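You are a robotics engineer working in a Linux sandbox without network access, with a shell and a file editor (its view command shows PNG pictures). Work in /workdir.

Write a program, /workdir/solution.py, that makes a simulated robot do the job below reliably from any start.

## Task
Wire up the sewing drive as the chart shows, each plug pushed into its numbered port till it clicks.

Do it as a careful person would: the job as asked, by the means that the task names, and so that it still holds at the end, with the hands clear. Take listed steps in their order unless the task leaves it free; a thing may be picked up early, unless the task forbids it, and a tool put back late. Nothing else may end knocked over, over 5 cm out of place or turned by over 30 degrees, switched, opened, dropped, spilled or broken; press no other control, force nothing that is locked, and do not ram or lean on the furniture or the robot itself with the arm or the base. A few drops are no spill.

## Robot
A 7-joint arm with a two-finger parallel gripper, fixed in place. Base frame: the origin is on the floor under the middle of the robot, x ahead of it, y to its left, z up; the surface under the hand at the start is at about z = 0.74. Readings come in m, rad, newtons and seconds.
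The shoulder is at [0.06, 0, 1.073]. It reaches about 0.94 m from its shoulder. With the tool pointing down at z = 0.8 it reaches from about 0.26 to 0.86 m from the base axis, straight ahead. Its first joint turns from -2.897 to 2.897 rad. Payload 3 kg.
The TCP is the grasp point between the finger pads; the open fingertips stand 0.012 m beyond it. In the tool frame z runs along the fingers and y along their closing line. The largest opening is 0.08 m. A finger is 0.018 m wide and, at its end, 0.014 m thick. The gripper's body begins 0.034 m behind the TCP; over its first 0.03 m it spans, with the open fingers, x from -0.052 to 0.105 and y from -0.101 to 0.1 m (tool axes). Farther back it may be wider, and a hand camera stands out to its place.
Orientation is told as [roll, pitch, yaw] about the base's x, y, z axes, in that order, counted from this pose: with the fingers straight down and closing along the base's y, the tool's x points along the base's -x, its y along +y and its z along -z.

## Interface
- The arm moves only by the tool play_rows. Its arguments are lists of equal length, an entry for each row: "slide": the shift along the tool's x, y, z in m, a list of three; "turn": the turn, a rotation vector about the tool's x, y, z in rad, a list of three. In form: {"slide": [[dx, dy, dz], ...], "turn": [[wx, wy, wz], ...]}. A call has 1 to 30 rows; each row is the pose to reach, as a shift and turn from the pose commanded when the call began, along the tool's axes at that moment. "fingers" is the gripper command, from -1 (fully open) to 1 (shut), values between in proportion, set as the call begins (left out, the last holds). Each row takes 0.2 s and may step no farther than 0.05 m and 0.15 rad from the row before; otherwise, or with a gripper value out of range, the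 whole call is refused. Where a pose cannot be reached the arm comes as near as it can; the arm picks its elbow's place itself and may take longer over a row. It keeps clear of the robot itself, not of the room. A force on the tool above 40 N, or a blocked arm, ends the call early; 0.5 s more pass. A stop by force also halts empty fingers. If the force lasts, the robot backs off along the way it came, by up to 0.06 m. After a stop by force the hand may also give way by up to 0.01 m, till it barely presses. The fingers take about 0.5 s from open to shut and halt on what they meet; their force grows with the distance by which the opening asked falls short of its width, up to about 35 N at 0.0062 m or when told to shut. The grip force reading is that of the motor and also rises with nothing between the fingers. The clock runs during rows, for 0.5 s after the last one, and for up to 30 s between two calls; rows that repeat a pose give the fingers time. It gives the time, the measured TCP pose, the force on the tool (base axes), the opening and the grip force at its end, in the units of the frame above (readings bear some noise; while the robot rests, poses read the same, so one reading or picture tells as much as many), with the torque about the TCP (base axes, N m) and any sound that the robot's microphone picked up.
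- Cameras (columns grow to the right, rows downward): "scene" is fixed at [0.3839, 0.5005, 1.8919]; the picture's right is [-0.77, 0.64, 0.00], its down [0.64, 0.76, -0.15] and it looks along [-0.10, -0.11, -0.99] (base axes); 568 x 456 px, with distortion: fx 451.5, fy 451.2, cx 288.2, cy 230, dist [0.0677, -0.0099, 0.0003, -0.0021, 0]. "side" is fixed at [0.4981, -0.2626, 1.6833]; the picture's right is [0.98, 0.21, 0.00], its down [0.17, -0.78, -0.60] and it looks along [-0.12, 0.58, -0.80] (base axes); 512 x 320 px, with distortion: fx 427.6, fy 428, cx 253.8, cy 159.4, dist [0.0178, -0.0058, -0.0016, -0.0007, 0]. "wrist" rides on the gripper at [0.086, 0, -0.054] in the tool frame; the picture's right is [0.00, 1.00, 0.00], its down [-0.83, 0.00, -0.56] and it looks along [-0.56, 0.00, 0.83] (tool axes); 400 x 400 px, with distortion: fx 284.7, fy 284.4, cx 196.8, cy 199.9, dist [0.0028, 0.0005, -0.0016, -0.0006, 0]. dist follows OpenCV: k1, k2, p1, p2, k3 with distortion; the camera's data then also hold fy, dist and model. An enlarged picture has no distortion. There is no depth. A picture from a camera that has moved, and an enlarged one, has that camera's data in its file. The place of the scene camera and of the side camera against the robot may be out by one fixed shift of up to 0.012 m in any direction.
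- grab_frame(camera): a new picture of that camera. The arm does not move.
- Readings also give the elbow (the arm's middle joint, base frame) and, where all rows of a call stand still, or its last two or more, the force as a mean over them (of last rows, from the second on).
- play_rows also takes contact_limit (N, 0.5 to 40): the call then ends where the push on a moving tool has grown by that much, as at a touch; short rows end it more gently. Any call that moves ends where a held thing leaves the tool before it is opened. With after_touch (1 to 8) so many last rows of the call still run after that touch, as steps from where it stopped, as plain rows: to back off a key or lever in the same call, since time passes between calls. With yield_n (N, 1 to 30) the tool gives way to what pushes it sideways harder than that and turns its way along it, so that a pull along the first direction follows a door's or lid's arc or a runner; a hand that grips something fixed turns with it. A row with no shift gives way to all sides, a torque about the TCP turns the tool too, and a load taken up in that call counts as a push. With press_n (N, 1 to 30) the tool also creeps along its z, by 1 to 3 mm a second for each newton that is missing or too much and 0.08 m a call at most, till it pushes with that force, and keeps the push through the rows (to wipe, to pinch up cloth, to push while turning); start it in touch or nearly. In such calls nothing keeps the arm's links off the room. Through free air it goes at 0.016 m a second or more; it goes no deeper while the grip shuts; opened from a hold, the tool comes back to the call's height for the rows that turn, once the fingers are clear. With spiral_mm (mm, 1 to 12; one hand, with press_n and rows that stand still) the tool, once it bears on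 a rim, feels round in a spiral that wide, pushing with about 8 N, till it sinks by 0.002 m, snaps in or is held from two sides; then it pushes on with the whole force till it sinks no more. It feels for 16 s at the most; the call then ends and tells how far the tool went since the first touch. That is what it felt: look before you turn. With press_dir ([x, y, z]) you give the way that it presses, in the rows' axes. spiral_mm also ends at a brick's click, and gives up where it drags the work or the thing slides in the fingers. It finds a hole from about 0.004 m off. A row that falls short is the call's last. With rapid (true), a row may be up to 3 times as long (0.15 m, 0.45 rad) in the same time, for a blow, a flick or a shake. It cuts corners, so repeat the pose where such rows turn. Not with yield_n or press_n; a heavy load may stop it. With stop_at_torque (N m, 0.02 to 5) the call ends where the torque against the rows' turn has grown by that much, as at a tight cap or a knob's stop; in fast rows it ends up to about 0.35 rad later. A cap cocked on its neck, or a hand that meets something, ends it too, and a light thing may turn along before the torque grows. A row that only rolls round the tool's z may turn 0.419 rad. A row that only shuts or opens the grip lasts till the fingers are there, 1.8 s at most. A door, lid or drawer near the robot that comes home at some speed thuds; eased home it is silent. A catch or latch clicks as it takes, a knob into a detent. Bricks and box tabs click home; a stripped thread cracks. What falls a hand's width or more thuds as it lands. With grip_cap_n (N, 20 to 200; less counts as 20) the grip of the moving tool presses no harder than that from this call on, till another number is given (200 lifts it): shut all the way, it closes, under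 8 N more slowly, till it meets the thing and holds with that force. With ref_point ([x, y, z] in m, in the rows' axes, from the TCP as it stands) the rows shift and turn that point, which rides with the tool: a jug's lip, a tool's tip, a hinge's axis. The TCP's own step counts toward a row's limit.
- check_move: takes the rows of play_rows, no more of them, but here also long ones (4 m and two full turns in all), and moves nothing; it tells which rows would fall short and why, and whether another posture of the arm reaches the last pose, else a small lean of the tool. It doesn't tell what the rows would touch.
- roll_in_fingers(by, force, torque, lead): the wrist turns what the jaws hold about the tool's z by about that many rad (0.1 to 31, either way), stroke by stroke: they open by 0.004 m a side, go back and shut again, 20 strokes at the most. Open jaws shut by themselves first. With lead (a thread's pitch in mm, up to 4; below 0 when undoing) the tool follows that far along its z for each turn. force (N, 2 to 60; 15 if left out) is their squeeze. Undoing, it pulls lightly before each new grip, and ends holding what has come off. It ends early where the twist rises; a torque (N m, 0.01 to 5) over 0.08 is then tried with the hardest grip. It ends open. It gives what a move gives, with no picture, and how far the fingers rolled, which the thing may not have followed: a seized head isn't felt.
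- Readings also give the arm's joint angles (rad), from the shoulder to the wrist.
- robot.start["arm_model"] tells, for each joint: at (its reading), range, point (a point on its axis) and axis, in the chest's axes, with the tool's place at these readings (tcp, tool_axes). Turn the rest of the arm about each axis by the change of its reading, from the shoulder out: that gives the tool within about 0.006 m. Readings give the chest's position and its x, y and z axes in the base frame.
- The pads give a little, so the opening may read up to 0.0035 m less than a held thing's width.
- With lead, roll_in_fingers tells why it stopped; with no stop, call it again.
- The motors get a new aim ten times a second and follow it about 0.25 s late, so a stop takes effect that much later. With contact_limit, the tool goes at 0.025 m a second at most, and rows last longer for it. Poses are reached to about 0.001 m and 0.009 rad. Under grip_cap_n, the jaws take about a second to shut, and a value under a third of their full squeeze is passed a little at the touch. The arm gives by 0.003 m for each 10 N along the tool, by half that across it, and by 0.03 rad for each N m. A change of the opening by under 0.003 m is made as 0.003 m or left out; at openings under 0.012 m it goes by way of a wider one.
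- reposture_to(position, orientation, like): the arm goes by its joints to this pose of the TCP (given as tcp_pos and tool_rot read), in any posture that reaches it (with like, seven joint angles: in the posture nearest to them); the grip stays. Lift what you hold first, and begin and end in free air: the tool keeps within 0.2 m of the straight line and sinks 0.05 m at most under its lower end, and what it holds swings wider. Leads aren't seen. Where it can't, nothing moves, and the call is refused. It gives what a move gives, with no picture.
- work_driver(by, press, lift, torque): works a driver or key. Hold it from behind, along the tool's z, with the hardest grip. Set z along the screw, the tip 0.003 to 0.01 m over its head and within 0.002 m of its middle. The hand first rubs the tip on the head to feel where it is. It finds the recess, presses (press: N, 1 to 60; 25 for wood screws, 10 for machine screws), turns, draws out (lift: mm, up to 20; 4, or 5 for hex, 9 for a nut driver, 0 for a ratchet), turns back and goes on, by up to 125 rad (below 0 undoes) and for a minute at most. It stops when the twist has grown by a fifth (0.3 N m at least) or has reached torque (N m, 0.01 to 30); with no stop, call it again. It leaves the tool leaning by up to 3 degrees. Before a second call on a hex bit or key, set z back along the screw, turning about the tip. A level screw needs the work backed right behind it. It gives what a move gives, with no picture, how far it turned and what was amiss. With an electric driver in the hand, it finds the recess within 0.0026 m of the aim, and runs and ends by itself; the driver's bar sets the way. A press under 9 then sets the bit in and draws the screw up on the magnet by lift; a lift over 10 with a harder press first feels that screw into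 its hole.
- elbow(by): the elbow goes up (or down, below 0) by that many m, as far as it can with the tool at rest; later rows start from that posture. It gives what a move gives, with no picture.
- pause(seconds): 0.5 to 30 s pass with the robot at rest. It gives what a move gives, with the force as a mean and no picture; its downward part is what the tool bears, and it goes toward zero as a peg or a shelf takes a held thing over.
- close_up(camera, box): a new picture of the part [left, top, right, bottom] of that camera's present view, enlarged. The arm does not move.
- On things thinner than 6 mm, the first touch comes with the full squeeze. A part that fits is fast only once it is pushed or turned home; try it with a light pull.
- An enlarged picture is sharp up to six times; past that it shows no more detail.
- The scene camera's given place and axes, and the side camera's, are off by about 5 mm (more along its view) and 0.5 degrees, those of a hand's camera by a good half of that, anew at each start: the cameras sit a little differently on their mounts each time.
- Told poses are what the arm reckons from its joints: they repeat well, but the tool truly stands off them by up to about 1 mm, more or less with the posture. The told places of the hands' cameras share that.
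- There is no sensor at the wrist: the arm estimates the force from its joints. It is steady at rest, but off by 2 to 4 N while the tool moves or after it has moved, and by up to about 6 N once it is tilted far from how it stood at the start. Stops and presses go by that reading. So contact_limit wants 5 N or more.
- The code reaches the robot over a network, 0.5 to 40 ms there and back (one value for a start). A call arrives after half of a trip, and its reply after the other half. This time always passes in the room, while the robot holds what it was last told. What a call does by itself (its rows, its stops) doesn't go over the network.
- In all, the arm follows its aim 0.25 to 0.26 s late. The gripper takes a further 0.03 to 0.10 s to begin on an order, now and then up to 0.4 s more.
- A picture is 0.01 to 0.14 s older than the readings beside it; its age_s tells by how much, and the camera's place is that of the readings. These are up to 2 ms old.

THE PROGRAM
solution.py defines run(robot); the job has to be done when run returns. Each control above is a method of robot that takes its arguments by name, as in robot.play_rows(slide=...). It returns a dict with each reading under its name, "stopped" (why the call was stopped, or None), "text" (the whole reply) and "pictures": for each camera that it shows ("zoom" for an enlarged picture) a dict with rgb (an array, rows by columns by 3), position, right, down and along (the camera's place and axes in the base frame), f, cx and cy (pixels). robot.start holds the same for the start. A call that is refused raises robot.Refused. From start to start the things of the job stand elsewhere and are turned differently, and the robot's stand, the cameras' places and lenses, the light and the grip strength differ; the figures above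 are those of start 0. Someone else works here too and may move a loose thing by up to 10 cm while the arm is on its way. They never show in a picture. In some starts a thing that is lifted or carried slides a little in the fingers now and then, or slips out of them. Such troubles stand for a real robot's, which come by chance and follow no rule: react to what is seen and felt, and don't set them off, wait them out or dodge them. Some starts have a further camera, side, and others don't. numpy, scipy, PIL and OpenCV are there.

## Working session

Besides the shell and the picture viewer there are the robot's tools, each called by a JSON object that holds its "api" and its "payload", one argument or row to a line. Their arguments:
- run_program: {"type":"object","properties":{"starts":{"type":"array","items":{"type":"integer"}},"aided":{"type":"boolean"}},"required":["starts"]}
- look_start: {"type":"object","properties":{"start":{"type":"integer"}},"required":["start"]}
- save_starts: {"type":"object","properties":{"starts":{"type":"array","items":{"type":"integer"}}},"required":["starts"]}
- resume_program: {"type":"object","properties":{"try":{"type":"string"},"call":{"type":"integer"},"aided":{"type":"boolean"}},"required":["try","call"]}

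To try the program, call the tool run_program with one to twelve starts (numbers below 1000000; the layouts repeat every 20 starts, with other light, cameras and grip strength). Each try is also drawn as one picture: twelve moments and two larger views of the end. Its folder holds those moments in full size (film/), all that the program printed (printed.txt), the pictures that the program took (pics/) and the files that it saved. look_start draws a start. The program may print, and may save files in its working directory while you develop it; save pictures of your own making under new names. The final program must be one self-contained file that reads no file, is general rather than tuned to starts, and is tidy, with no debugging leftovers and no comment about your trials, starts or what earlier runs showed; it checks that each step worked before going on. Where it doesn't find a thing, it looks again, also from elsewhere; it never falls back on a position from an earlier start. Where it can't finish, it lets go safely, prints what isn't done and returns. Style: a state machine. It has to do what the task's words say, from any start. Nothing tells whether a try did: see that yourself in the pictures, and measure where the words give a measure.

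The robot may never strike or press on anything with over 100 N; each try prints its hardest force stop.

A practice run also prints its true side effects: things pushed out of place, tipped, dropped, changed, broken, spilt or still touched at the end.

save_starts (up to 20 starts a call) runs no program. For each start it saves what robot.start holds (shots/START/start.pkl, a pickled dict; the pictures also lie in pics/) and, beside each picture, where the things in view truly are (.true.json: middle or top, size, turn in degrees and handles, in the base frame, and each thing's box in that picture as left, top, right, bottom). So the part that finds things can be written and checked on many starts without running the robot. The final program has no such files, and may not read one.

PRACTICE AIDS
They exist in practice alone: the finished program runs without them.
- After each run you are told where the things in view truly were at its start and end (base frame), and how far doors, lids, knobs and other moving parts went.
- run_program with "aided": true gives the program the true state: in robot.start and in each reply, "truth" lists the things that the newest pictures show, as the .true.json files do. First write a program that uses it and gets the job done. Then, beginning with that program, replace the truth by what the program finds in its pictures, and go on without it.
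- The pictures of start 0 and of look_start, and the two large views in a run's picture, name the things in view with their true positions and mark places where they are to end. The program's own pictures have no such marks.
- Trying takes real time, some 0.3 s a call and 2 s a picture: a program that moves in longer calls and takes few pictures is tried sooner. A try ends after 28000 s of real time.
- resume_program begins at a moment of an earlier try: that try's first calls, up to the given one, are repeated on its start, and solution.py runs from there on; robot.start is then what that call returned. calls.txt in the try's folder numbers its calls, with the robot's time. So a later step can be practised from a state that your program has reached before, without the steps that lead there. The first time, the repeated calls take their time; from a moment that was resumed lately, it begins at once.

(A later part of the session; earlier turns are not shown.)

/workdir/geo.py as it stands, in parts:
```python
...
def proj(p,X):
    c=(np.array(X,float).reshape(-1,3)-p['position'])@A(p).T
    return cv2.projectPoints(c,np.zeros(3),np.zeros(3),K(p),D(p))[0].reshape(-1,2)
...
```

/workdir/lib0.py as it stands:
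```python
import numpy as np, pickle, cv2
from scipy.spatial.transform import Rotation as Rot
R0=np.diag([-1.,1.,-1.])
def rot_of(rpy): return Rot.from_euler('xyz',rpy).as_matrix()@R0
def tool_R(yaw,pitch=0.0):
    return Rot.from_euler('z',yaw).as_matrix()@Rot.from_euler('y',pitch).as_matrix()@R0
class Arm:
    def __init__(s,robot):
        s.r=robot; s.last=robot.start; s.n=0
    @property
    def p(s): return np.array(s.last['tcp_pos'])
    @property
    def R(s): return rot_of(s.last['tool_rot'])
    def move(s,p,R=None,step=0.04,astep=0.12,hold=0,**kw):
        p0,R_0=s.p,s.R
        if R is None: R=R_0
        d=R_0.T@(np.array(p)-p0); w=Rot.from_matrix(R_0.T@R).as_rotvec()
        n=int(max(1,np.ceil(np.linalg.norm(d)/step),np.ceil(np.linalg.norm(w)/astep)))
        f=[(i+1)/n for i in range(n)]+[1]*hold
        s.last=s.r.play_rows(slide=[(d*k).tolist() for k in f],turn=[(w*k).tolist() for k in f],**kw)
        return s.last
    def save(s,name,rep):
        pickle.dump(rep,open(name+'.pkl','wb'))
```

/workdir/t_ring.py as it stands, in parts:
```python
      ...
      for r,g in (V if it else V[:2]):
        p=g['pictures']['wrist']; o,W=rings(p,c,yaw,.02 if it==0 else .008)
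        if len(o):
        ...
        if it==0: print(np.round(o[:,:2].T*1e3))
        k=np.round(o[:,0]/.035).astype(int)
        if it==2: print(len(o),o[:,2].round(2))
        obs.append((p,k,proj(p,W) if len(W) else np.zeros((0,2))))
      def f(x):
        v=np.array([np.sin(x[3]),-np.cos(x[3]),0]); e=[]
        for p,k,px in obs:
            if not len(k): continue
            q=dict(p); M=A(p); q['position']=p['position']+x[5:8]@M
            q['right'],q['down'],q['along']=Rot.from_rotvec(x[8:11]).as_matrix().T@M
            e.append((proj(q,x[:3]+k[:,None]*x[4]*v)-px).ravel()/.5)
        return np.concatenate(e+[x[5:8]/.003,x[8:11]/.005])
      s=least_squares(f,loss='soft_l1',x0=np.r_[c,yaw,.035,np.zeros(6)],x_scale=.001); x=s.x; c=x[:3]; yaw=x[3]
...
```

View /workdir/v/a.png

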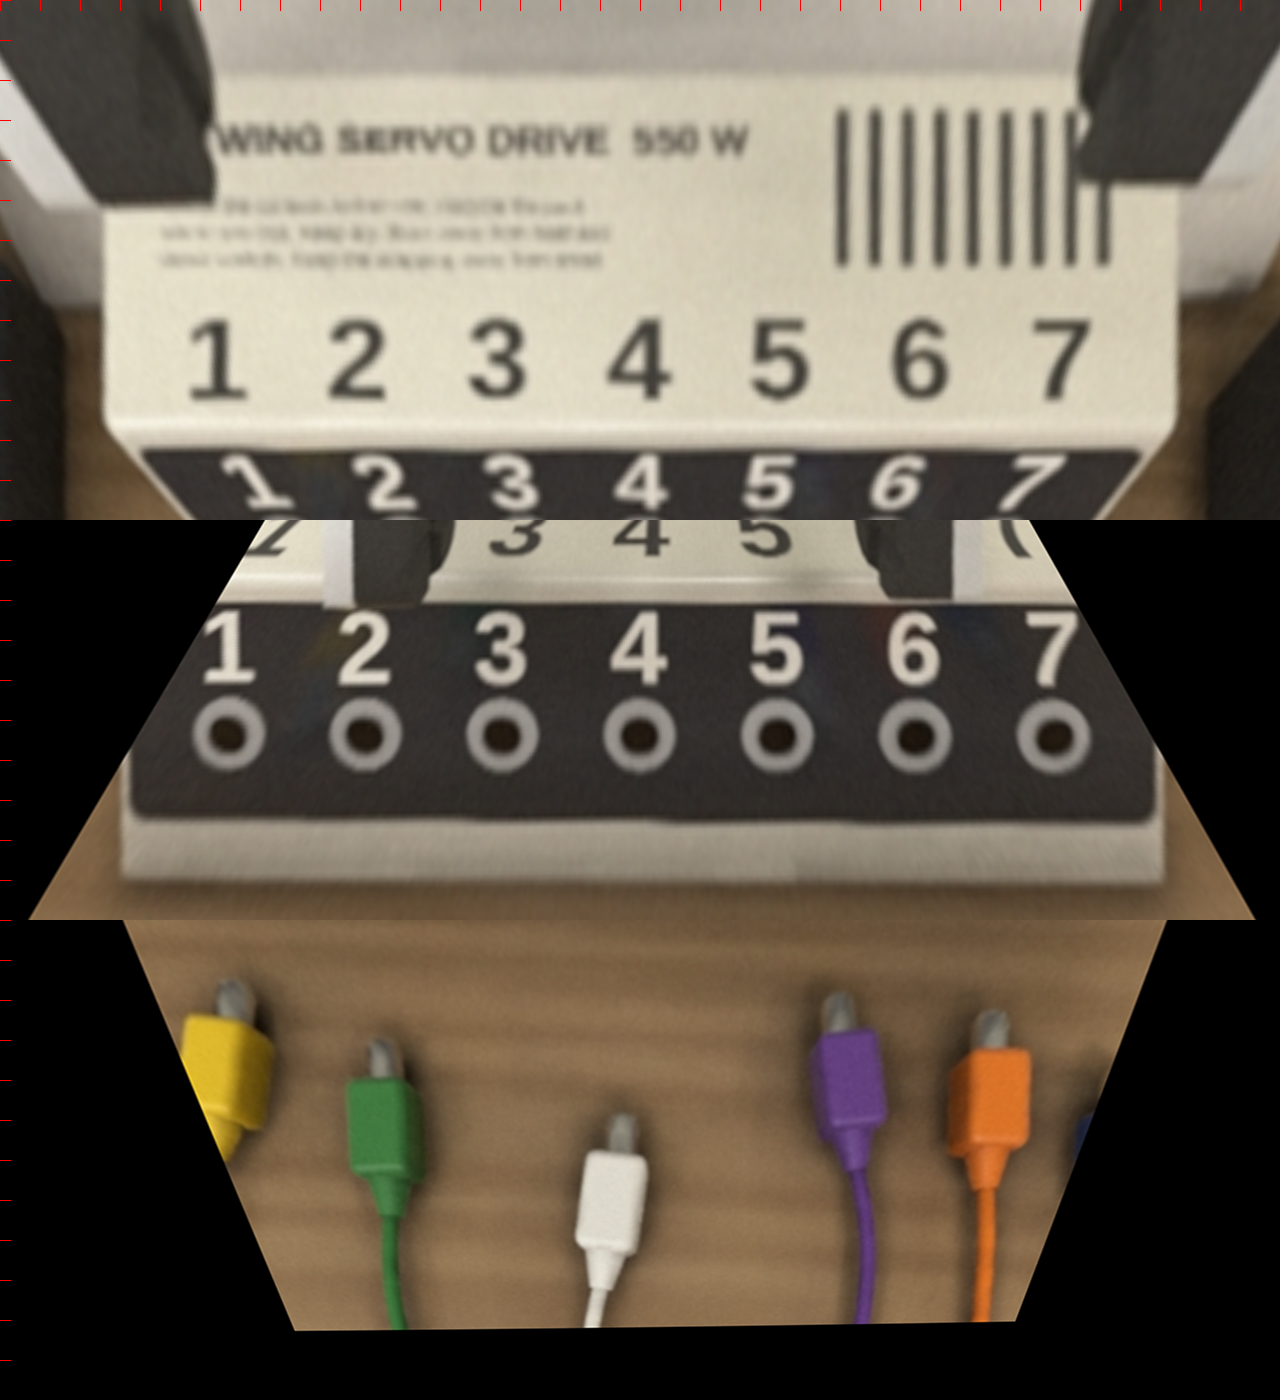

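```bash
cd /workdir; python3 - <<'EOF'
s=open('t_ring.py').read()
s=s.replace("k=np.round(o[:,0]/.035).astype(int)","k=np.round(o[:,0]/.035).astype(int) if it else np.arange(-3,4)").replace("V[:2]","V[:1]").replace(".02 if it==0",".04 if it==0").replace("        if it==2: print(len(o),o[:,2].round(2))\n","")
open('t_ring.py','w').write(s)
EOF
python3 t_ring.py
```

```text
[[-102.  -68.  -34.    1.   35.   70.  104.]
 [   2.    2.    2.    1.    1.    1.    1.]]
0 [0.4467 0.4467 0.7789] 45.11 [35.03 -0.43  1.82 -4.62 -1.28  4.05 -0.25] rms px 0.17416164152961144
 sd [0.18 0.18 0.53 1.62 0.05 0.38 0.64 0.38 1.56 1.38 1.02]
    [ 0.08 -0.02] [0.02 0.05]
    [0.22 0.35] [0.04 0.04]
    [-0.01 -0.07] [0.08 0.07]
    [-0.09 -0.05] [0.02 0.04]
    [0.06 0.05] [0.1  0.09]
    [-0.28 -0.02] [0.34 0.13]
    [-0.06 -0.19] [0.04 0.08]
    [ 0.   -0.02] [0.05 0.07]
[[-90. -54. -18.  18.  54.  89. 125.]
 [  8.   7.   7.   7.   6.   6.   6.]]
1 [0.4876 0.4292 0.9027] 45.32 [35.  0.  0.  0.  0.  0.  0.] rms px nan
numpy/_core/fromnumeric.py:3860: RuntimeWarning: Mean of empty slice.
  return _methods._mean(a, axis=axis, dtype=dtype,
numpy/_core/_methods.py:144: RuntimeWarning: invalid value encountered in scalar divide
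  ret = ret.dtype.type(ret / rcount)
Traceback (most recent call last):
  File "/workdir/t_ring.py", line 45, in <module>
    print(' sd',(np.sqrt(np.diag(np.linalg.inv(s.jac.T@s.jac)))*1e3).round(2))
                                 ~~~~~~~~~~~~~^^^^^^^^^^^^^^^
numpy.linalg.LinAlgError: Singular matrix
```

```bash
cd /workdir; sed -i 's|return np.concatenate(e+\[x\[5:8\]|return np.concatenate(e+[(x[4:5]-.035)/(.001 if it==2 else .00001),x[5:8]|' t_ring.py; python3 t_ring.py
```

```text
[[-102.  -68.  -34.    1.   35.   70.  104.]
 [   2.    2.    2.    1.    1.    1.    1.]]
0 [0.4467 0.4467 0.7789] 45.11 [35.03 -0.43  1.83 -4.62 -1.24  4.04 -0.2 ] rms px 0.17229534543417596
 sd [0.18 0.18 0.53 1.62 0.05 0.38 0.64 0.38 1.56 1.39 1.03]
    [ 0.08 -0.02] [0.03 0.05]
    [0.22 0.35] [0.05 0.04]
    [ 0.   -0.06] [0.09 0.08]
    [-0.08 -0.06] [0.02 0.05]
    [0.05 0.05] [0.11 0.1 ]
    [-0.27 -0.01] [0.33 0.12]
    [-0.05 -0.2 ] [0.05 0.08]
    [-0.   -0.02] [0.05 0.07]
[[-90. -54. -18.  18.  54.  89. 125.]
 [  8.   7.   7.   7.   6.   6.   6.]]
1 [0.5527 0.482  0.7794] 45.12 [34.95 -0.23  0.22  1.59 -3.74 -0.18  3.26] rms px 0.16370220905931027
 sd [0.18 0.18 0.54 1.71 0.05 0.37 0.64 0.4  1.62 1.38 1.14]
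    [0.15 0.13] [0.03 0.03]
    [0.15 0.13] [0.05 0.05]
    [-0.11 -0.14] [0.03 0.06]
    [-0.08 -0.09] [0.12 0.06]
    [-0.09  0.2 ] [0.24 0.09]
    [-0.01  0.09] [0.06 0.07]
    [ 0.11 -0.3 ] [0.03 0.07]
    [-0.16 -0.01] [0.09 0.06]
[[-132.  -92.  -52.  -12.   28.   68.]
 [  32.   32.   32.   32.   32.   32.]]Traceback (most recent call last):
  File "/workdir/t_ring.py", line 43, in <module>
    s=least_squares(f,loss='soft_l1',x0=np.r_[c,yaw,.035,np.zeros(6)],x_scale=.001); x=s.x; c=x[:3]; yaw=x[3]
    return func(*args, **kwargs)
    vector_fun = VectorFunction(
        fun_wrapped,
    ...<6 lines>...
        workers=workers
    )
    self._update_fun()
    ~~~~~~~~~~~~~~~~^^
    self.f = self.fun_wrapped(xp_copy(self.x))
             ~~~~~~~~~~~~~~~~^^^^^^^^^^^^^^^^^
    return np.atleast_1d(self.fun(x))
                         ~~~~~~~~^^^
    return self.f(x, *self.args, **self.kwargs)
           ~~~~~~^^^^^^^^^^^^^^^^^^^^^^^^^^^^^^
  File "/workdir/t_ring.py", line 41, in f
    e.append((proj(q,x[:3]+k[:,None]*x[4]*v)-px).ravel()/.5)
              ~~~~~~~~~~~~~~~~~~~~~~~~~~~~~~^~~
ValueError: operands could not be broadcast together with shapes (7,2) (6,2) 
```

```bash
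cd /workdir; python3 -c "
from geo import *
c,yaw,V=pickle.load(open('runs/003_start10/views.pkl','rb'))
print(c,yaw)
for r,g in V: print(r['tcp_pos'],r['tool_rot'],r['stopped'],r['joint angles'])
ims=[g['pictures']['wrist']['rgb'] for r,g in V]
cv2.imwrite('v/a.png',np.vstack([np.hstack(ims[i:i+3]) for i in (0,3,6)])[:,:,::-1])
"
```

```text
[0.696 0.039 0.   ] 0.0
[0.6162, 0.0387, 0.9699] [0.0, 0.002, -0.002] None [0.122, 0.152, -0.054, 2.154, 0.012, 0.838, 0.063]
[0.6455, 0.0396, 0.88] [0.0, 0.0, -0.002] None [0.113, 0.384, -0.047, 2.084, 0.028, 0.675, 0.049]
[0.6464, -0.0014, 0.9004] [0.0, 0.0, 0.704] None [-0.049, 0.344, 0.047, 2.082, -0.024, 0.716, -0.689]
[0.6466, 0.0792, 0.8997] [-0.002, -0.003, -0.702] None [0.257, 0.36, -0.124, 2.061, 0.061, 0.723, 0.796]
[0.6253, 0.0398, 0.8602] [0.005, -0.44, 0.0] None [0.136, 0.358, -0.098, 2.423, -0.208, -0.079, 0.262]
[0.6362, 0.0888, 0.8397] [-0.002, -0.256, 0.001] None [0.161, 0.421, -0.017, 2.267, -0.154, 0.202, 0.291]
[0.6363, -0.0116, 0.8395] [0.001, -0.267, 0.0] None [-0.105, 0.41, 0.072, 2.3, -0.087, 0.168, 0.04]
[0.5761, 0.0395, 0.8811] [0.002, 0.349, 0.004] None [-0.052, 0.367, 0.126, 2.054, -0.021, 1.072, 0.084]
[0.6764, 0.0382, 1.0495] [-0.002, -0.525, -0.003] None [-0.045, 0.054, 0.103, 2.258, -0.126, 0.307, 0.169]
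```

View /workdir/v/a.png

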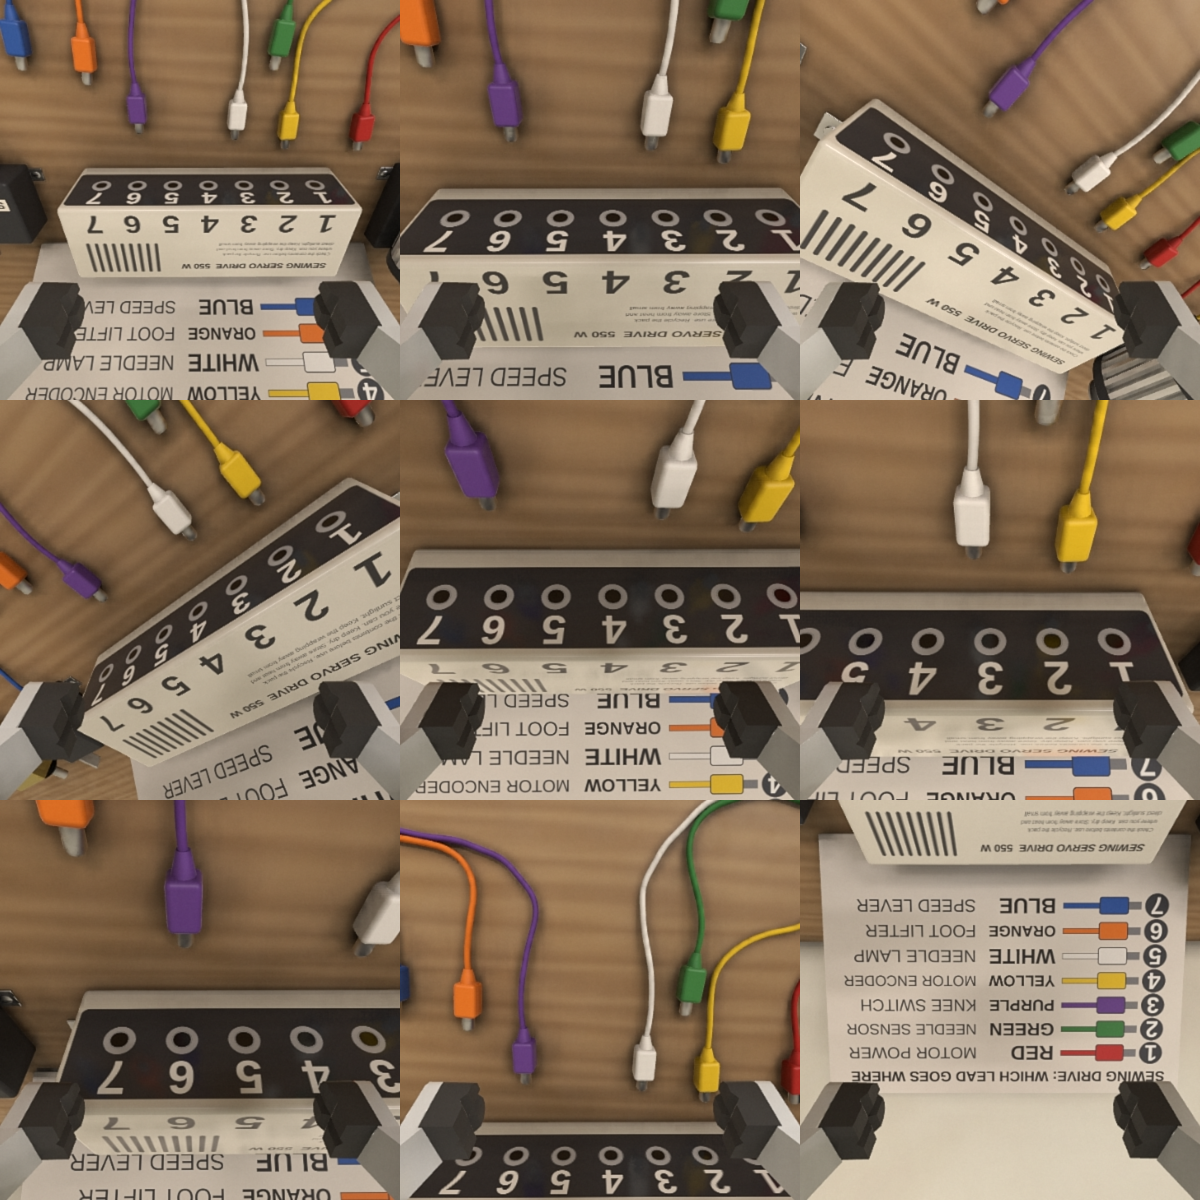

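```bash
cd /workdir; cat lib0.py > solution.py; cat >> solution.py <<'EOF'
def run(robot):
    a=Arm(robot); Z=np.array([0,0,1.])
    yaw=np.radians(45); u=np.array([np.cos(yaw),np.sin(yaw),0]); v=np.array([u[1],-u[0],0])
    c=np.array([.4467,.4467,.7795]); pitch=np.radians(-12)
    log=[]
    def show(tag,r):
        p=np.array(r['tcp_pos'])-c; F=np.array(r['wrist_force'])
        extra=[l for l in r['text'].split('\n') if l.split(':')[0] not in ('t','tcp_pos','tool_rot','wrist_force','torque','width','grip_force','joint angles','elbow','chest position','chest axes',"joints allow a turn about the tool's z of")]
        print(tag,r['t'],np.round([p@v*1e3,p@u*1e3,p[2]*1e3],1),r['tool_rot'],'F',np.round([F@v,F@u,F[2]],1),'w',r['width'],r['grip_force'],r['stopped'],extra,[k for k in r if 'sound' in k])
    def pic(tag,cam='wrist'):
        g=robot.grab_frame(camera=cam); log.append((tag,a.last,g)); return g
    def truth(g,n): return [t for t in g['truth']['things'] if t['name']==n+' plug'] if isinstance(g['truth'],dict) else [t for t in g['truth'] if t['name']==n+' plug']
    try:
      for name,port in [('blue',7),('orange',6),('white',5),('purple',3)]:
        a.move(c-u*.08+Z*.12+v*(port-4)*.03,tool_R(yaw,0),fingers=0.3)
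        t=truth(pic('over'),name)[0]; py=np.radians(t['yaw']+90); pu=np.array([np.cos(py),np.sin(py),0])
        G=np.array(t['centre'])-pu*.003; G[2]=.7555
        show('above',a.move(G+Z*.04,tool_R(py,pitch),hold=1)); pic('above')
        show('down',a.move(G,tool_R(py,pitch),step=.012,hold=1)); pic('down')
        show('shut',a.move(a.p,fingers=1,hold=2)); pic('shut')
        dz=a.p[2]-.748
        show('lift',a.move(a.p+Z*.035,step=.015))
        T=c+v*(port-4)*.035+Z*dz
        show('pre',a.move(T-u*.037,tool_R(yaw,pitch),step=.02,hold=1))
        show('pre',a.move(T-u*.035,tool_R(yaw,pitch),step=.02,hold=1)); g=pic('pre'); print(truth(g,name))
        for k in range(12):
            a.last=robot.play_rows(slide=[(a.R.T@u*.002).tolist()]*3,turn=[[0,0,0]]*3); show('push',a.last)
            if np.array(a.last['wrist_force'])@u<-28 or a.last['stopped']: break
        g=pic('in'); print(truth(g,name))
        a.last=robot.play_rows(slide=[(a.R.T@u*-.004).tolist()]*3,turn=[[0,0,0]]*3); show('back',a.last)
        a.last=robot.play_rows(slide=[[0,0,0]]*3,turn=[[0,0,0]]*3,fingers=.47); show('open',a.last); pic('open')
        show('up',a.move(a.p+Z*.03-u*.006,step=.015)); pic('up')
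        a.move(a.p+Z*.08-u*.04)
      a.move(c-u*.12+Z*.2,tool_R(yaw,0),fingers=-1); pic('end')
    finally: pickle.dump(log,open('log.pkl','wb'))
EOF
```

```text
(no output)
```

{"api": "run_program", "payload": {
  "starts": [0],
  "aided": true
}}

```text
start 0: the program ran to its end; ended at 100 s after 116 calls; force stops 2, the hardest at 41 N; side effects: none; picture: runs/004_start0/film.png
truly, at the start (base frame, m): red lead middle [0.208, 0.522, 0.744]; red plug middle [0.265, 0.504, 0.748], turned -52.0 degrees; yellow lead middle [0.2, 0.504, 0.744]; yellow plug middle [0.328, 0.488, 0.748], turned -52.0 degrees; green lead middle [0.168, 0.49, 0.743]; green plug middle [0.348, 0.445, 0.748], turned -42.0 degrees; white lead middle [0.137, 0.481, 0.743]; white plug middle [0.378, 0.388, 0.748], turned -53.0 degrees; blue lead middle [0.503, 0.232, 0.744]; blue plug middle [0.484, 0.3, 0.748], turned -46.0 degrees; orange lead middle [0.509, 0.182, 0.743]; orange plug middle [0.469, 0.336, 0.748], turned -46.0 degrees; purple lead middle [0.508, 0.142, 0.743]; purple plug middle [0.445, 0.366, 0.748], turned -38.0 degrees; wiring chart middle [0.592, 0.592, 0.873], turned -44.0 degrees
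truly, at the end (base frame, m): red lead middle [0.208, 0.522, 0.744]; red plug middle [0.265, 0.504, 0.748], turned -52.0 degrees; yellow lead middle [0.2, 0.504, 0.744]; yellow plug middle [0.328, 0.488, 0.748], turned -52.0 degrees; green lead middle [0.168, 0.49, 0.743]; green plug middle [0.348, 0.445, 0.748], turned -42.0 degrees; white lead middle [0.187, 0.486, 0.749]; white plug middle [0.462, 0.411, 0.781], turned -42.0 degrees; blue lead middle [0.479, 0.272, 0.769]; blue plug middle [0.423, 0.351, 0.748], turned -3.0 degrees; orange lead middle [0.505, 0.199, 0.743]; orange plug middle [0.474, 0.357, 0.748], turned -50.0 degrees; purple lead middle [0.509, 0.141, 0.743]; purple plug middle [0.452, 0.362, 0.748], turned -34.0 degrees; wiring chart middle [0.592, 0.592, 0.873], turned -44.0 degrees
', 'stops so far: 2, the hardest at 41 N'] []
push 83.2 [-35.7 -30.9  21.7] [0.007, -0.208, 0.784] F [-0.4 -1.2  1.1] w 0.016 0.2 None ['mean force: [-1.09, -0.61, 1.04]', 'stops so far: 2, the hardest at 41 N'] []
push 84.3 [-34.5 -28.8  21.6] [0.007, -0.208, 0.784] F [-0.8 -1.2  1.4] w 0.016 0.0 None ['mean force: [-1.43, -0.32, 1.32]', 'stops so far: 2, the hardest at 41 N'] []
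push 85.4 [-35.  -26.8  21.5] [0.007, -0.208, 0.784] F [-0.8 -0.9  1.4] w 0.016 0.1 None ['mean force: [-1.23, -0.09, 1.39]', 'stops so far: 2, the hardest at 41 N'] []
push 86.5 [-35.1 -25.   21.7] [0.007, -0.208, 0.784] F [-0.4 -0.9  0.9] w 0.016 0.0 None ['mean force: [-0.83, -0.39, 0.8]', 'stops so far: 2, the hardest at 41 N'] []
push 87.7 [-35.1 -22.8  21.7] [0.007, -0.208, 0.784] F [-0.9 -1.1  1.4] w 0.016 0.1 None ['mean force: [-1.38, -0.09, 1.37]', 'stops so far: 2, the hardest at 41 N'] []
push 88.8 [-35.4 -20.9  21.5] [0.007, -0.208, 0.784] F [-0.1 -0.2  0.9] w 0.016 0.0 None ['mean force: [-0.25, -0.07, 0.91]', 'stops so far: 2, the hardest at 41 N'] []
push 89.9 [-34.5 -18.5  21.7] [0.007, -0.208, 0.784] F [-0.3 -0.1  0.5] w 0.016 0.0 None ['mean force: [-0.17, 0.0, 0.42]', 'stops so far: 2, the hardest at 41 N'] []
push 91.0 [-34.9 -16.4  22. ] [0.007, -0.208, 0.784] F [ 0.3 -0.3  1.4] w 0.016 0.1 None ['mean force: [0.01, -0.34, 1.39]', 'stops so far: 2, the hardest at 41 N'] []
push 92.1 [-35.2 -14.3  22.1] [0.007, -0.208, 0.784] F [0.1 0.2 2.7] w 0.016 0.0 None ['mean force: [0.17, 0.08, 2.68]', 'stops so far: 2, the hardest at 41 N'] []
push 93.3 [-35.4 -12.4  22.1] [0.007, -0.208, 0.784] F [-0.4 -0.1  1.6] w 0.016 0.1 None ['mean force: [-0.28, 0.16, 1.62]', 'stops so far: 2, the hardest at 41 N'] []
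push 94.4 [-35.4 -11.4  22.4] [0.005, -0.206, 0.784] F [-0.1 -3.   3.2] w 0.016 0.1 None ['mean force: [-2.18, -2.13, 3.18]', 'stops so far: 2, the hardest at 41 N'] []
[{'name': 'purple plug', 'centre': [0.452, 0.362, 0.748], 'size': [0.016, 0.016, 0.047], 'yaw': -34.0, 'tilt': 90, 'foot_top_z': [0.74, 0.756]}]
back 95.5 [-35.1 -14.4  22.4] [0.007, -0.208, 0.784] F [0.1 1.1 1.1] w 0.016 0.0 None ['mean force: [0.76, 0.75, 1.12]', 'stops so far: 2, the hardest at 41 N'] []
open 96.8 [-35.1 -14.4  22.3] [0.007, -0.208, 0.784] F [0.1 1.2 1.1] w 0.0209 0.1 None ['mean force: [0.87, 0.72, 1.1]', 'stops so far: 2, the hardest at 41 N'] []
up 98.0 [-34.7 -20.6  51.5] [0.007, -0.208, 0.784] F [-0.6 -0.1  0. ] w 0.0209 0.0 None ['stops so far: 2, the hardest at 41 N'] []
```

```bash
cd /workdir; sed -e "s/'mean force: [^']*'//" -e "s/'stops so far[^']*'//" runs/004_start0/printed.txt | cut -c1-230 | awk '!/^push/ || NR%2==0'; python3 -c "
from geo import *
L=pickle.load(open('runs/004_start0/log.pkl','rb'))
ims=[]
for tag,r,g in L:
    im=cv2.resize(g['pictures']['wrist']['rgb'],(240,240),interpolation=cv2.INTER_AREA); cv2.putText(im,tag,(5,20),0,.6,(0,255,255),2); ims.append(im)
cv2.imwrite('v/a.png',np.vstack([np.hstack(ims[i:i+8]) for i in (0,8,16,24)])[:,:,::-1])
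"
```

```text
above 3.5 [129.5 -80.8  17. ] [0.004, -0.208, 0.768] F [-0.4  0.4  0.2] w 0.0277 0.1 None [] []
down 5.0 [130.  -80.  -12.7] [0.018, -0.218, 0.77] F [ -1.6 -10.7  27.2] w 0.0277 0.1 None [] []
shut 6.4 [130.5 -79.3 -14.8] [-0.002, -0.222, 0.766] F [-0.6 -5.6 23.4] w 0.0148 35.0 None [] []
lift 7.5 [130.  -80.   10.1] [0.0, -0.211, 0.766] F [-1.8  0.6 -2.2] w 0.0148 35.4 None [] []
pre 8.8 [104.9 -37.4  17.5] [0.0, -0.21, 0.782] F [-0.8 -0.6  0.5] w 0.0148 34.9 None [] []
pre 9.7 [104.9 -34.9  16.6] [0.0, -0.209, 0.79] F [-1.6 -1.1 -0.1] w 0.0148 35.6 None [] []
[{'name': 'blue plug', 'centre': [0.498, 0.35, 0.779], 'size': [0.016, 0.016, 0.047], 'yaw': -45.0, 'tilt': 89, 'foot_top_z': [0.771, 0.787]}]
push 10.9 [104.6 -32.7  16.3] [0.0, -0.209, 0.79] F [-0.9 -1.5  1.4] w 0.0148 34.8 None [] []
push 13.1 [105.4 -28.6  16.6] [0.0, -0.209, 0.79] F [-1.1 -2.6  0.2] w 0.0148 34.5 None [] []
push 15.4 [105.  -25.   17.1] [0.0, -0.209, 0.79] F [-1.2 -3.2  2.3] w 0.0148 35.3 None [] []
push 17.6 [105.1 -21.4  17.3] [0.0, -0.209, 0.79] F [-0.6 -5.6  3.9] w 0.0148 35.0 None [] []
push 19.9 [104.9 -19.4  17.3] [0.002, -0.202, 0.789] F [ -1.6 -12.2   5.7] w 0.0148 35.1 None [] []
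push 22.1 [105.  -14.8  17.4] [0.0, -0.204, 0.791] F [  0.4 -11.3   4.6] w 0.0148 35.2 None [, 'heard: snap'] []
[{'name': 'blue plug', 'centre': [0.512, 0.364, 0.78], 'size': [0.016, 0.016, 0.047], 'yaw': -45.0, 'tilt': 90, 'foot_top_z': [0.772, 0.788]}]
back 24.4 [105.  -14.6  17.3] [0.0, -0.208, 0.789] F [ 0.3 -6.2  3.8] w 0.0148 35.3 None [] []
open 25.9 [105.  -14.8  17.3] [0.0, -0.208, 0.789] F [-0.5 -2.5  0.3] w 0.0209 0.1 None [] []
up 27.0 [104.7 -19.8  46.4] [0.0, -0.209, 0.791] F [ 0.4  0.1 -1. ] w 0.0209 0.1 None [] []
above 30.6 [ 98.7 -66.2  16.2] [-0.002, -0.208, 0.716] F [-1.3 -0.7  1.1] w 0.0277 0.1 None [] []
down 32.1 [ 99.1 -66.3 -24.3] [-0.004, -0.208, 0.717] F [1.1 0.7 0.8] w 0.0277 0.1 None [] []
shut 33.5 [ 99.3 -66.5 -24.1] [0.006, -0.206, 0.714] F [ 0.8 -0.6  0.3] w 0.0152 34.9 None [] []
lift 34.6 [ 98.5 -67.1  10.5] [0.007, -0.204, 0.716] F [-2.8 -3.9 -2.3] w 0.0152 34.9 None [] []
pre 35.9 [ 73.5 -45.6   7.3] [-0.009, -0.196, 0.756] F [  5.4 -26.4   6.5] w 0.0152 34.7 None [] []
pre 36.9 [ 72.9 -46.5   4.4] [-0.007, -0.178, 0.759] F [  4.2 -21.6   7.1] w 0.0152 35.2 stopped in row 2: the force on the tool passed its limit at 41 N (the readings are from after the stop); the commanded pose is now the measur
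[{'name': 'orange plug', 'centre': [0.468, 0.365, 0.777], 'size': [0.016, 0.016, 0.047], 'yaw': -47.0, 'tilt': 88, 'foot_top_z': [0.768, 0.786]}]
push 39.1 [ 73.  -45.5   4.2] [-0.007, -0.173, 0.754] F [  3.  -28.2   7.4] w 0.0152 35.3 None [, ] []
[{'name': 'orange plug', 'centre': [0.468, 0.365, 0.777], 'size': [0.016, 0.016, 0.047], 'yaw': -47.0, 'tilt': 88, 'foot_top_z': [0.768, 0.785]}]
back 40.3 [ 73.2 -46.7   3.8] [-0.007, -0.178, 0.761] F [  3.1 -19.1   5.1] w 0.0152 34.5 None [, ] []
open 43.2 [ 76.3 -51.7   4.6] [-0.012, -0.171, 0.74] F [-1.  -3.   0.5] w 0.0213 0.4 None [, ] []
up 44.3 [ 72.  -47.7  33.2] [0.002, -0.183, 0.773] F [ 0.7 -5.5 -1.8] w 0.0213 0.3 None [] []
above 47.9 [ -6.8 -93.3  16. ] [0.0, -0.204, 0.646] F [0.2 0.2 0.7] w 0.0285 0.2 None [] []
down 49.4 [ -7.2 -92.5 -24.5] [0.001, -0.213, 0.646] F [-2.3  0.3 -0.4] w 0.0285 0.0 None [] []
shut 50.7 [ -7.2 -92.5 -24.5] [0.001, -0.213, 0.646] F [-2.1  0.4 -0.7] w 0.0152 34.8 None [, ] []
lift 51.9 [ -7.8 -92.8  10.7] [0.001, -0.213, 0.646] F [-1.8 -0.4 -0.5] w 0.0152 34.9 None [] []
pre 53.4 [ 35.6 -36.8   6.3] [-0.005, -0.206, 0.785] F [-1.6 -2.3  0.3] w 0.0152 35.5 None [] []
pre 54.3 [ 34.9 -34.6   7. ] [0.005, -0.215, 0.784] F [-0.2 -1.8  0. ] w 0.0152 35.3 None [] []
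[{'name': 'white plug', 'centre': [0.449, 0.399, 0.78], 'size': [0.016, 0.016, 0.047], 'yaw': -45.0, 'tilt': 90, 'foot_top_z': [0.772, 0.788]}]
push 55.5 [ 34.7 -32.7   6.9] [0.005, -0.215, 0.782] F [ 1.  -1.6  0.1] w 0.0152 34.9 None [, ] []
push 57.7 [ 34.5 -29.    7.2] [0.005, -0.215, 0.782] F [ 0.2 -1.6  0.2] w 0.0152 35.4 None [, ] []
push 60.0 [ 34.8 -24.6   7.2] [0.005, -0.211, 0.782] F [ 0.8 -2.5 -0.8] w 0.0152 34.8 None [, ] []
push 62.2 [ 34.9 -22.1   7.2] [0.005, -0.209, 0.782] F [ 1.3 -8.1  0. ] w 0.0152 34.7 None [, ] []
push 64.4 [ 34.9 -19.7   7.1] [0.005, -0.208, 0.782] F [  1.1 -11.6   0.4] w 0.0152 35.1 None [, ] []
push 66.7 [ 34.9 -15.    7.1] [0.005, -0.208, 0.782] F [ 0.4 -9.8 -1.2] w 0.0152 34.6 None [, 'heard: snap', ] []
[{'name': 'white plug', 'centre': [0.463, 0.413, 0.78], 'size': [0.016, 0.016, 0.047], 'yaw': -45.0, 'tilt': 90, 'foot_top_z': [0.772, 0.788]}]
back 69.0 [ 34.9 -14.6   7. ] [0.005, -0.211, 0.783] F [-0.6 -1.4 -3.7] w 0.0152 34.8 None [, ] []
open 70.1 [ 34.8 -14.4   8.3] [0.005, -0.211, 0.783] F [ 0.2  0.1 -0.8] w 0.0213 0.1 None [, ] []
up 71.2 [ 35.  -20.7  37.5] [0.005, -0.211, 0.783] F [-0.5  2.1  1.6] w 0.0213 0.1 None [] []
above 74.8 [ 55.9 -61.2  15.2] [0.007, -0.209, 0.941] F [ 0.4 -0.4  1. ] w 0.0281 0.0 None [] []
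down 76.3 [ 56.4 -58.5 -10. ] [0.002, -0.222, 0.939] F [-0.8 -1.6 30.6] w 0.0281 0.2 None [] []
shut 77.1 [ 56.6 -57.7  -9.6] [0.004, -0.216, 0.944] F [-0.8 -0.4  2.7] w 0.016 0.1 stopped in row 1: the force on the tool passed its limit at 40 N (the readings are from after the stop); the commanded pose is now the measured on
lift 78.3 [ 56.5 -58.1  24. ] [0.002, -0.216, 0.944] F [-0.7 -0.3  0.5] w 0.016 0.1 None [] []
pre 80.0 [-34.6 -36.3  22.6] [-0.004, -0.208, 0.787] F [0.2 0.9 0.5] w 0.016 0.0 None [] []
pre 80.9 [-35.4 -34.9  21.7] [0.007, -0.208, 0.784] F [ 0.2  0.2 -0.3] w 0.016 0.0 None [] []
[{'name': 'purple plug', 'centre': [0.452, 0.362, 0.748], 'size': [0.016, 0.016, 0.047], 'yaw': -34.0, 'tilt': 90, 'foot_top_z': [0.74, 0.756]}]
push 83.2 [-35.7 -30.9  21.7] [0.007, -0.208, 0.784] F [-0.4 -1.2  1.1] w 0.016 0.2 None [, ] []
push 85.4 [-35.  -26.8  21.5] [0.007, -0.208, 0.784] F [-0.8 -0.9  1.4] w 0.016 0.1 None [, ] []
push 87.7 [-35.1 -22.8  21.7] [0.007, -0.208, 0.784] F [-0.9 -1.1  1.4] w 0.016 0.1 None [, ] []
push 89.9 [-34.5 -18.5  21.7] [0.007, -0.208, 0.784] F [-0.3 -0.1  0.5] w 0.016 0.0 None [, ] []
push 92.1 [-35.2 -14.3  22.1] [0.007, -0.208, 0.784] F [0.1 0.2 2.7] w 0.016 0.0 None [, ] []
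push 94.4 [-35.4 -11.4  22.4] [0.005, -0.206, 0.784] F [-0.1 -3.   3.2] w 0.016 0.1 None [, ] []
[{'name': 'purple plug', 'centre': [0.452, 0.362, 0.748], 'size': [0.016, 0.016, 0.047], 'yaw': -34.0, 'tilt': 90, 'foot_top_z': [0.74, 0.756]}]
back 95.5 [-35.1 -14.4  22.4] [0.007, -0.208, 0.784] F [0.1 1.1 1.1] w 0.016 0.0 None [, ] []
open 96.8 [-35.1 -14.4  22.3] [0.007, -0.208, 0.784] F [0.1 1.2 1.1] w 0.0209 0.1 None [, ] []
up 98.0 [-34.7 -20.6  51.5] [0.007, -0.208, 0.784] F [-0.6 -0.1  0. ] w 0.0209 0.0 None [] []
```

View /workdir/v/a.png

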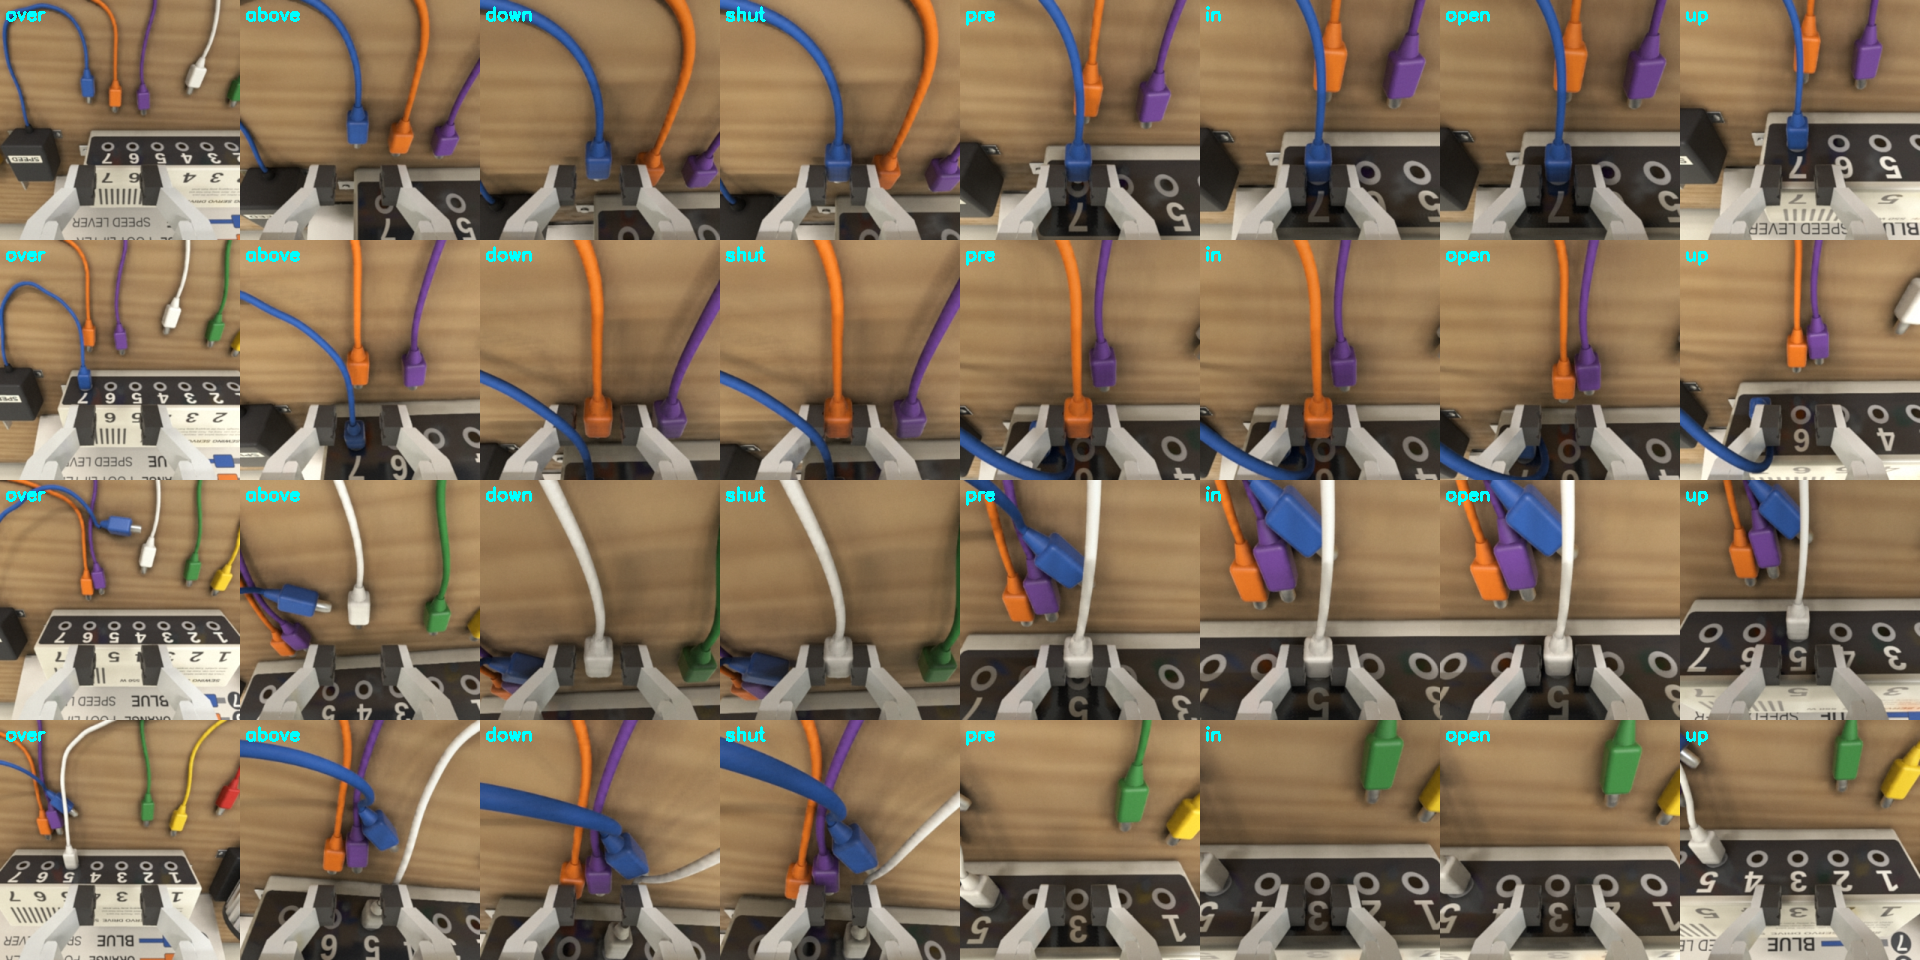

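View /workdir/runs/004_start0/film.png

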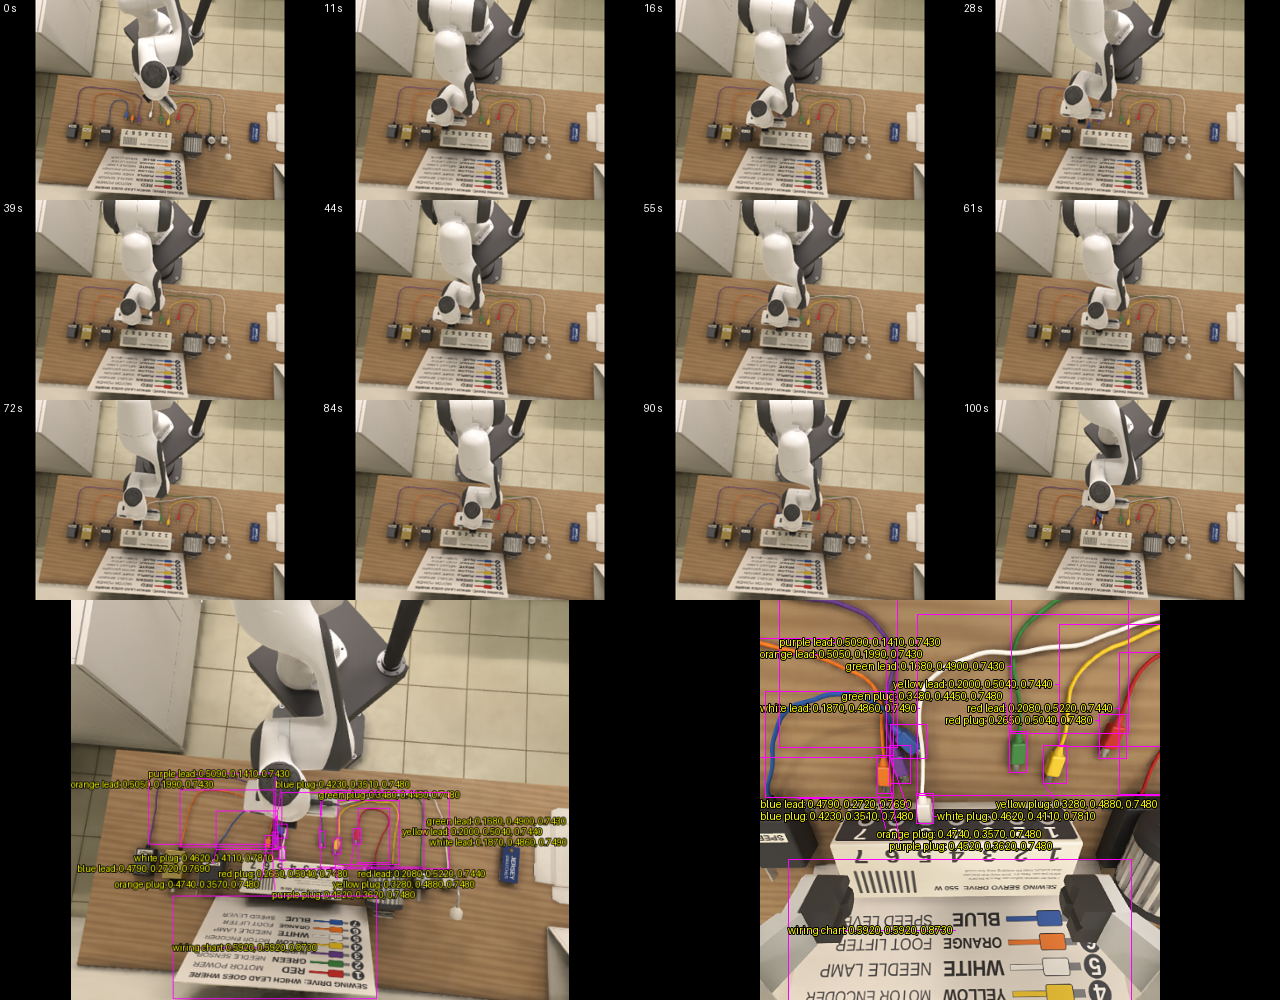

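```bash
cd /workdir; cat lib0.py geo.py > solution.py; cat >> solution.py <<'EOF'
def run(robot):
    a=Arm(robot); log=[]
    s=robot.start['pictures']['side']
    P=np.array([.40,-.05,1.08])
    d=P-s['position']; az=np.arctan2(d[1],d[0])
    a.move([.42,.2,1.1])
    for yaw,f in [(az-np.pi/2,.6),(az,.6),(az,-1),(az-np.pi/4,.6)]:
        a.move(P,tool_R(yaw),fingers=f,hold=3)
        c=proj(s,[P+[0,0,.04]])[0]
        box=[int(c[0]-120),int(c[1]-75),int(c[0]+120),int(c[1]+75)]
        print(box)
        log.append((a.last,robot.close_up(camera='side',box=box)))
    pickle.dump(log,open('log.pkl','wb'))
EOF
python3 -c "
from geo import *
for i in range(20):
    s=pickle.load(open(f'shots/{i}/start.pkl','rb'))['pictures']['side']; print(i,s['position'],s['along'],proj(s,[[.4,-.05,1.1],[.4,.2,1.0],[.35,.3,.9]]).round().tolist())"
```

```text
0 [ 0.4981 -0.2626  1.6833] [-0.125   0.5841 -0.802 ] [[217.0, 276.0], [254.0, 174.0], [242.0, 160.0]]
1 [-0.1829  0.4464  1.6809] [ 0.6069 -0.0106 -0.7947] [[501.0, 99.0], [363.0, 135.0], [314.0, 181.0]]
2 [ 0.6491 -0.7185  1.7285] [-0.1725  0.7559 -0.6315] [[211.0, 178.0], [240.0, 147.0], [233.0, 151.0]]
3 [-0.3047  0.595   1.5229] [ 0.7647 -0.1118 -0.6346] [[516.0, 73.0], [389.0, 124.0], [345.0, 179.0]]
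4 [ 0.5419 -0.4618  1.4732] [-0.0822  0.8085 -0.5827] [[178.0, 202.0], [215.0, 156.0], [203.0, 165.0]]
5 [-0.2441  0.6532  1.5693] [ 0.6939 -0.1825 -0.6966] [[500.0, 53.0], [381.0, 110.0], [340.0, 167.0]]
6 [ 0.6194 -0.652   1.8763] [-0.0752  0.6814 -0.7281] [[188.0, 193.0], [211.0, 148.0], [203.0, 147.0]]
7 [-0.4627  0.6171  1.8729] [ 0.6727 -0.1227 -0.7297] [[429.0, 97.0], [340.0, 133.0], [309.0, 173.0]]
8 [ 0.579  -0.5032  1.4637] [-0.084   0.8146 -0.5739] [[159.0, 180.0], [201.0, 143.0], [191.0, 155.0]]
9 [-0.0764  0.6288  1.72  ] [ 0.5175 -0.1315 -0.8455] [[524.0, 59.0], [394.0, 115.0], [349.0, 168.0]]
10 [-0.1026 -0.5345  1.3941] [ 0.6691  0.5583 -0.4905] [[225.0, 111.0], [143.0, 124.0], [105.0, 158.0]]
11 [ 0.3421 -0.6233  1.0941] [ 0.1344  0.9714 -0.1956] [[238.0, 69.0], [225.0, 124.0], [200.0, 165.0]]
12 [ 0.7429 -0.8248  2.1835] [-0.1914  0.6368 -0.7469] [[221.0, 188.0], [245.0, 154.0], [241.0, 151.0]]
13 [ 0.7893 -0.3859  1.5266] [-0.29    0.6733 -0.6801] [[111.0, 158.0], [196.0, 120.0], [202.0, 125.0]]
14 [-0.0729  0.5079  1.703 ] [ 0.5449 -0.1359 -0.8274] [[474.0, 80.0], [343.0, 137.0], [300.0, 192.0]]
15 [ 0.3847 -0.428   1.5347] [-0.0042  0.7724 -0.6352] [[267.0, 232.0], [263.0, 167.0], [240.0, 172.0]]
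16 [ 0.5816 -0.4598  1.4187] [-0.0816  0.8448 -0.5288] [[139.0, 196.0], [191.0, 159.0], [182.0, 172.0]]
17 [ 0.5801 -0.7033  1.7841] [-0.0708  0.7489 -0.6589] [[201.0, 193.0], [220.0, 154.0], [211.0, 157.0]]
18 [-0.5176  0.5782  1.8546] [ 0.6944 -0.0993 -0.7127] [[424.0, 96.0], [335.0, 131.0], [304.0, 169.0]]
19 [ 0.3367 -0.4239  1.5422] [ 0.0382  0.7714 -0.6353] [[287.0, 236.0], [271.0, 170.0], [244.0, 175.0]]
```

```bash
cd /workdir; sed -i 's/P=np.array(\[.40,-.05,1.08\])/P=np.array([.42,.0,1.04])/; s/int(c\[1\]-75)/max(0,int(c[1]-75))/' solution.py
```

```text
(no output)
```

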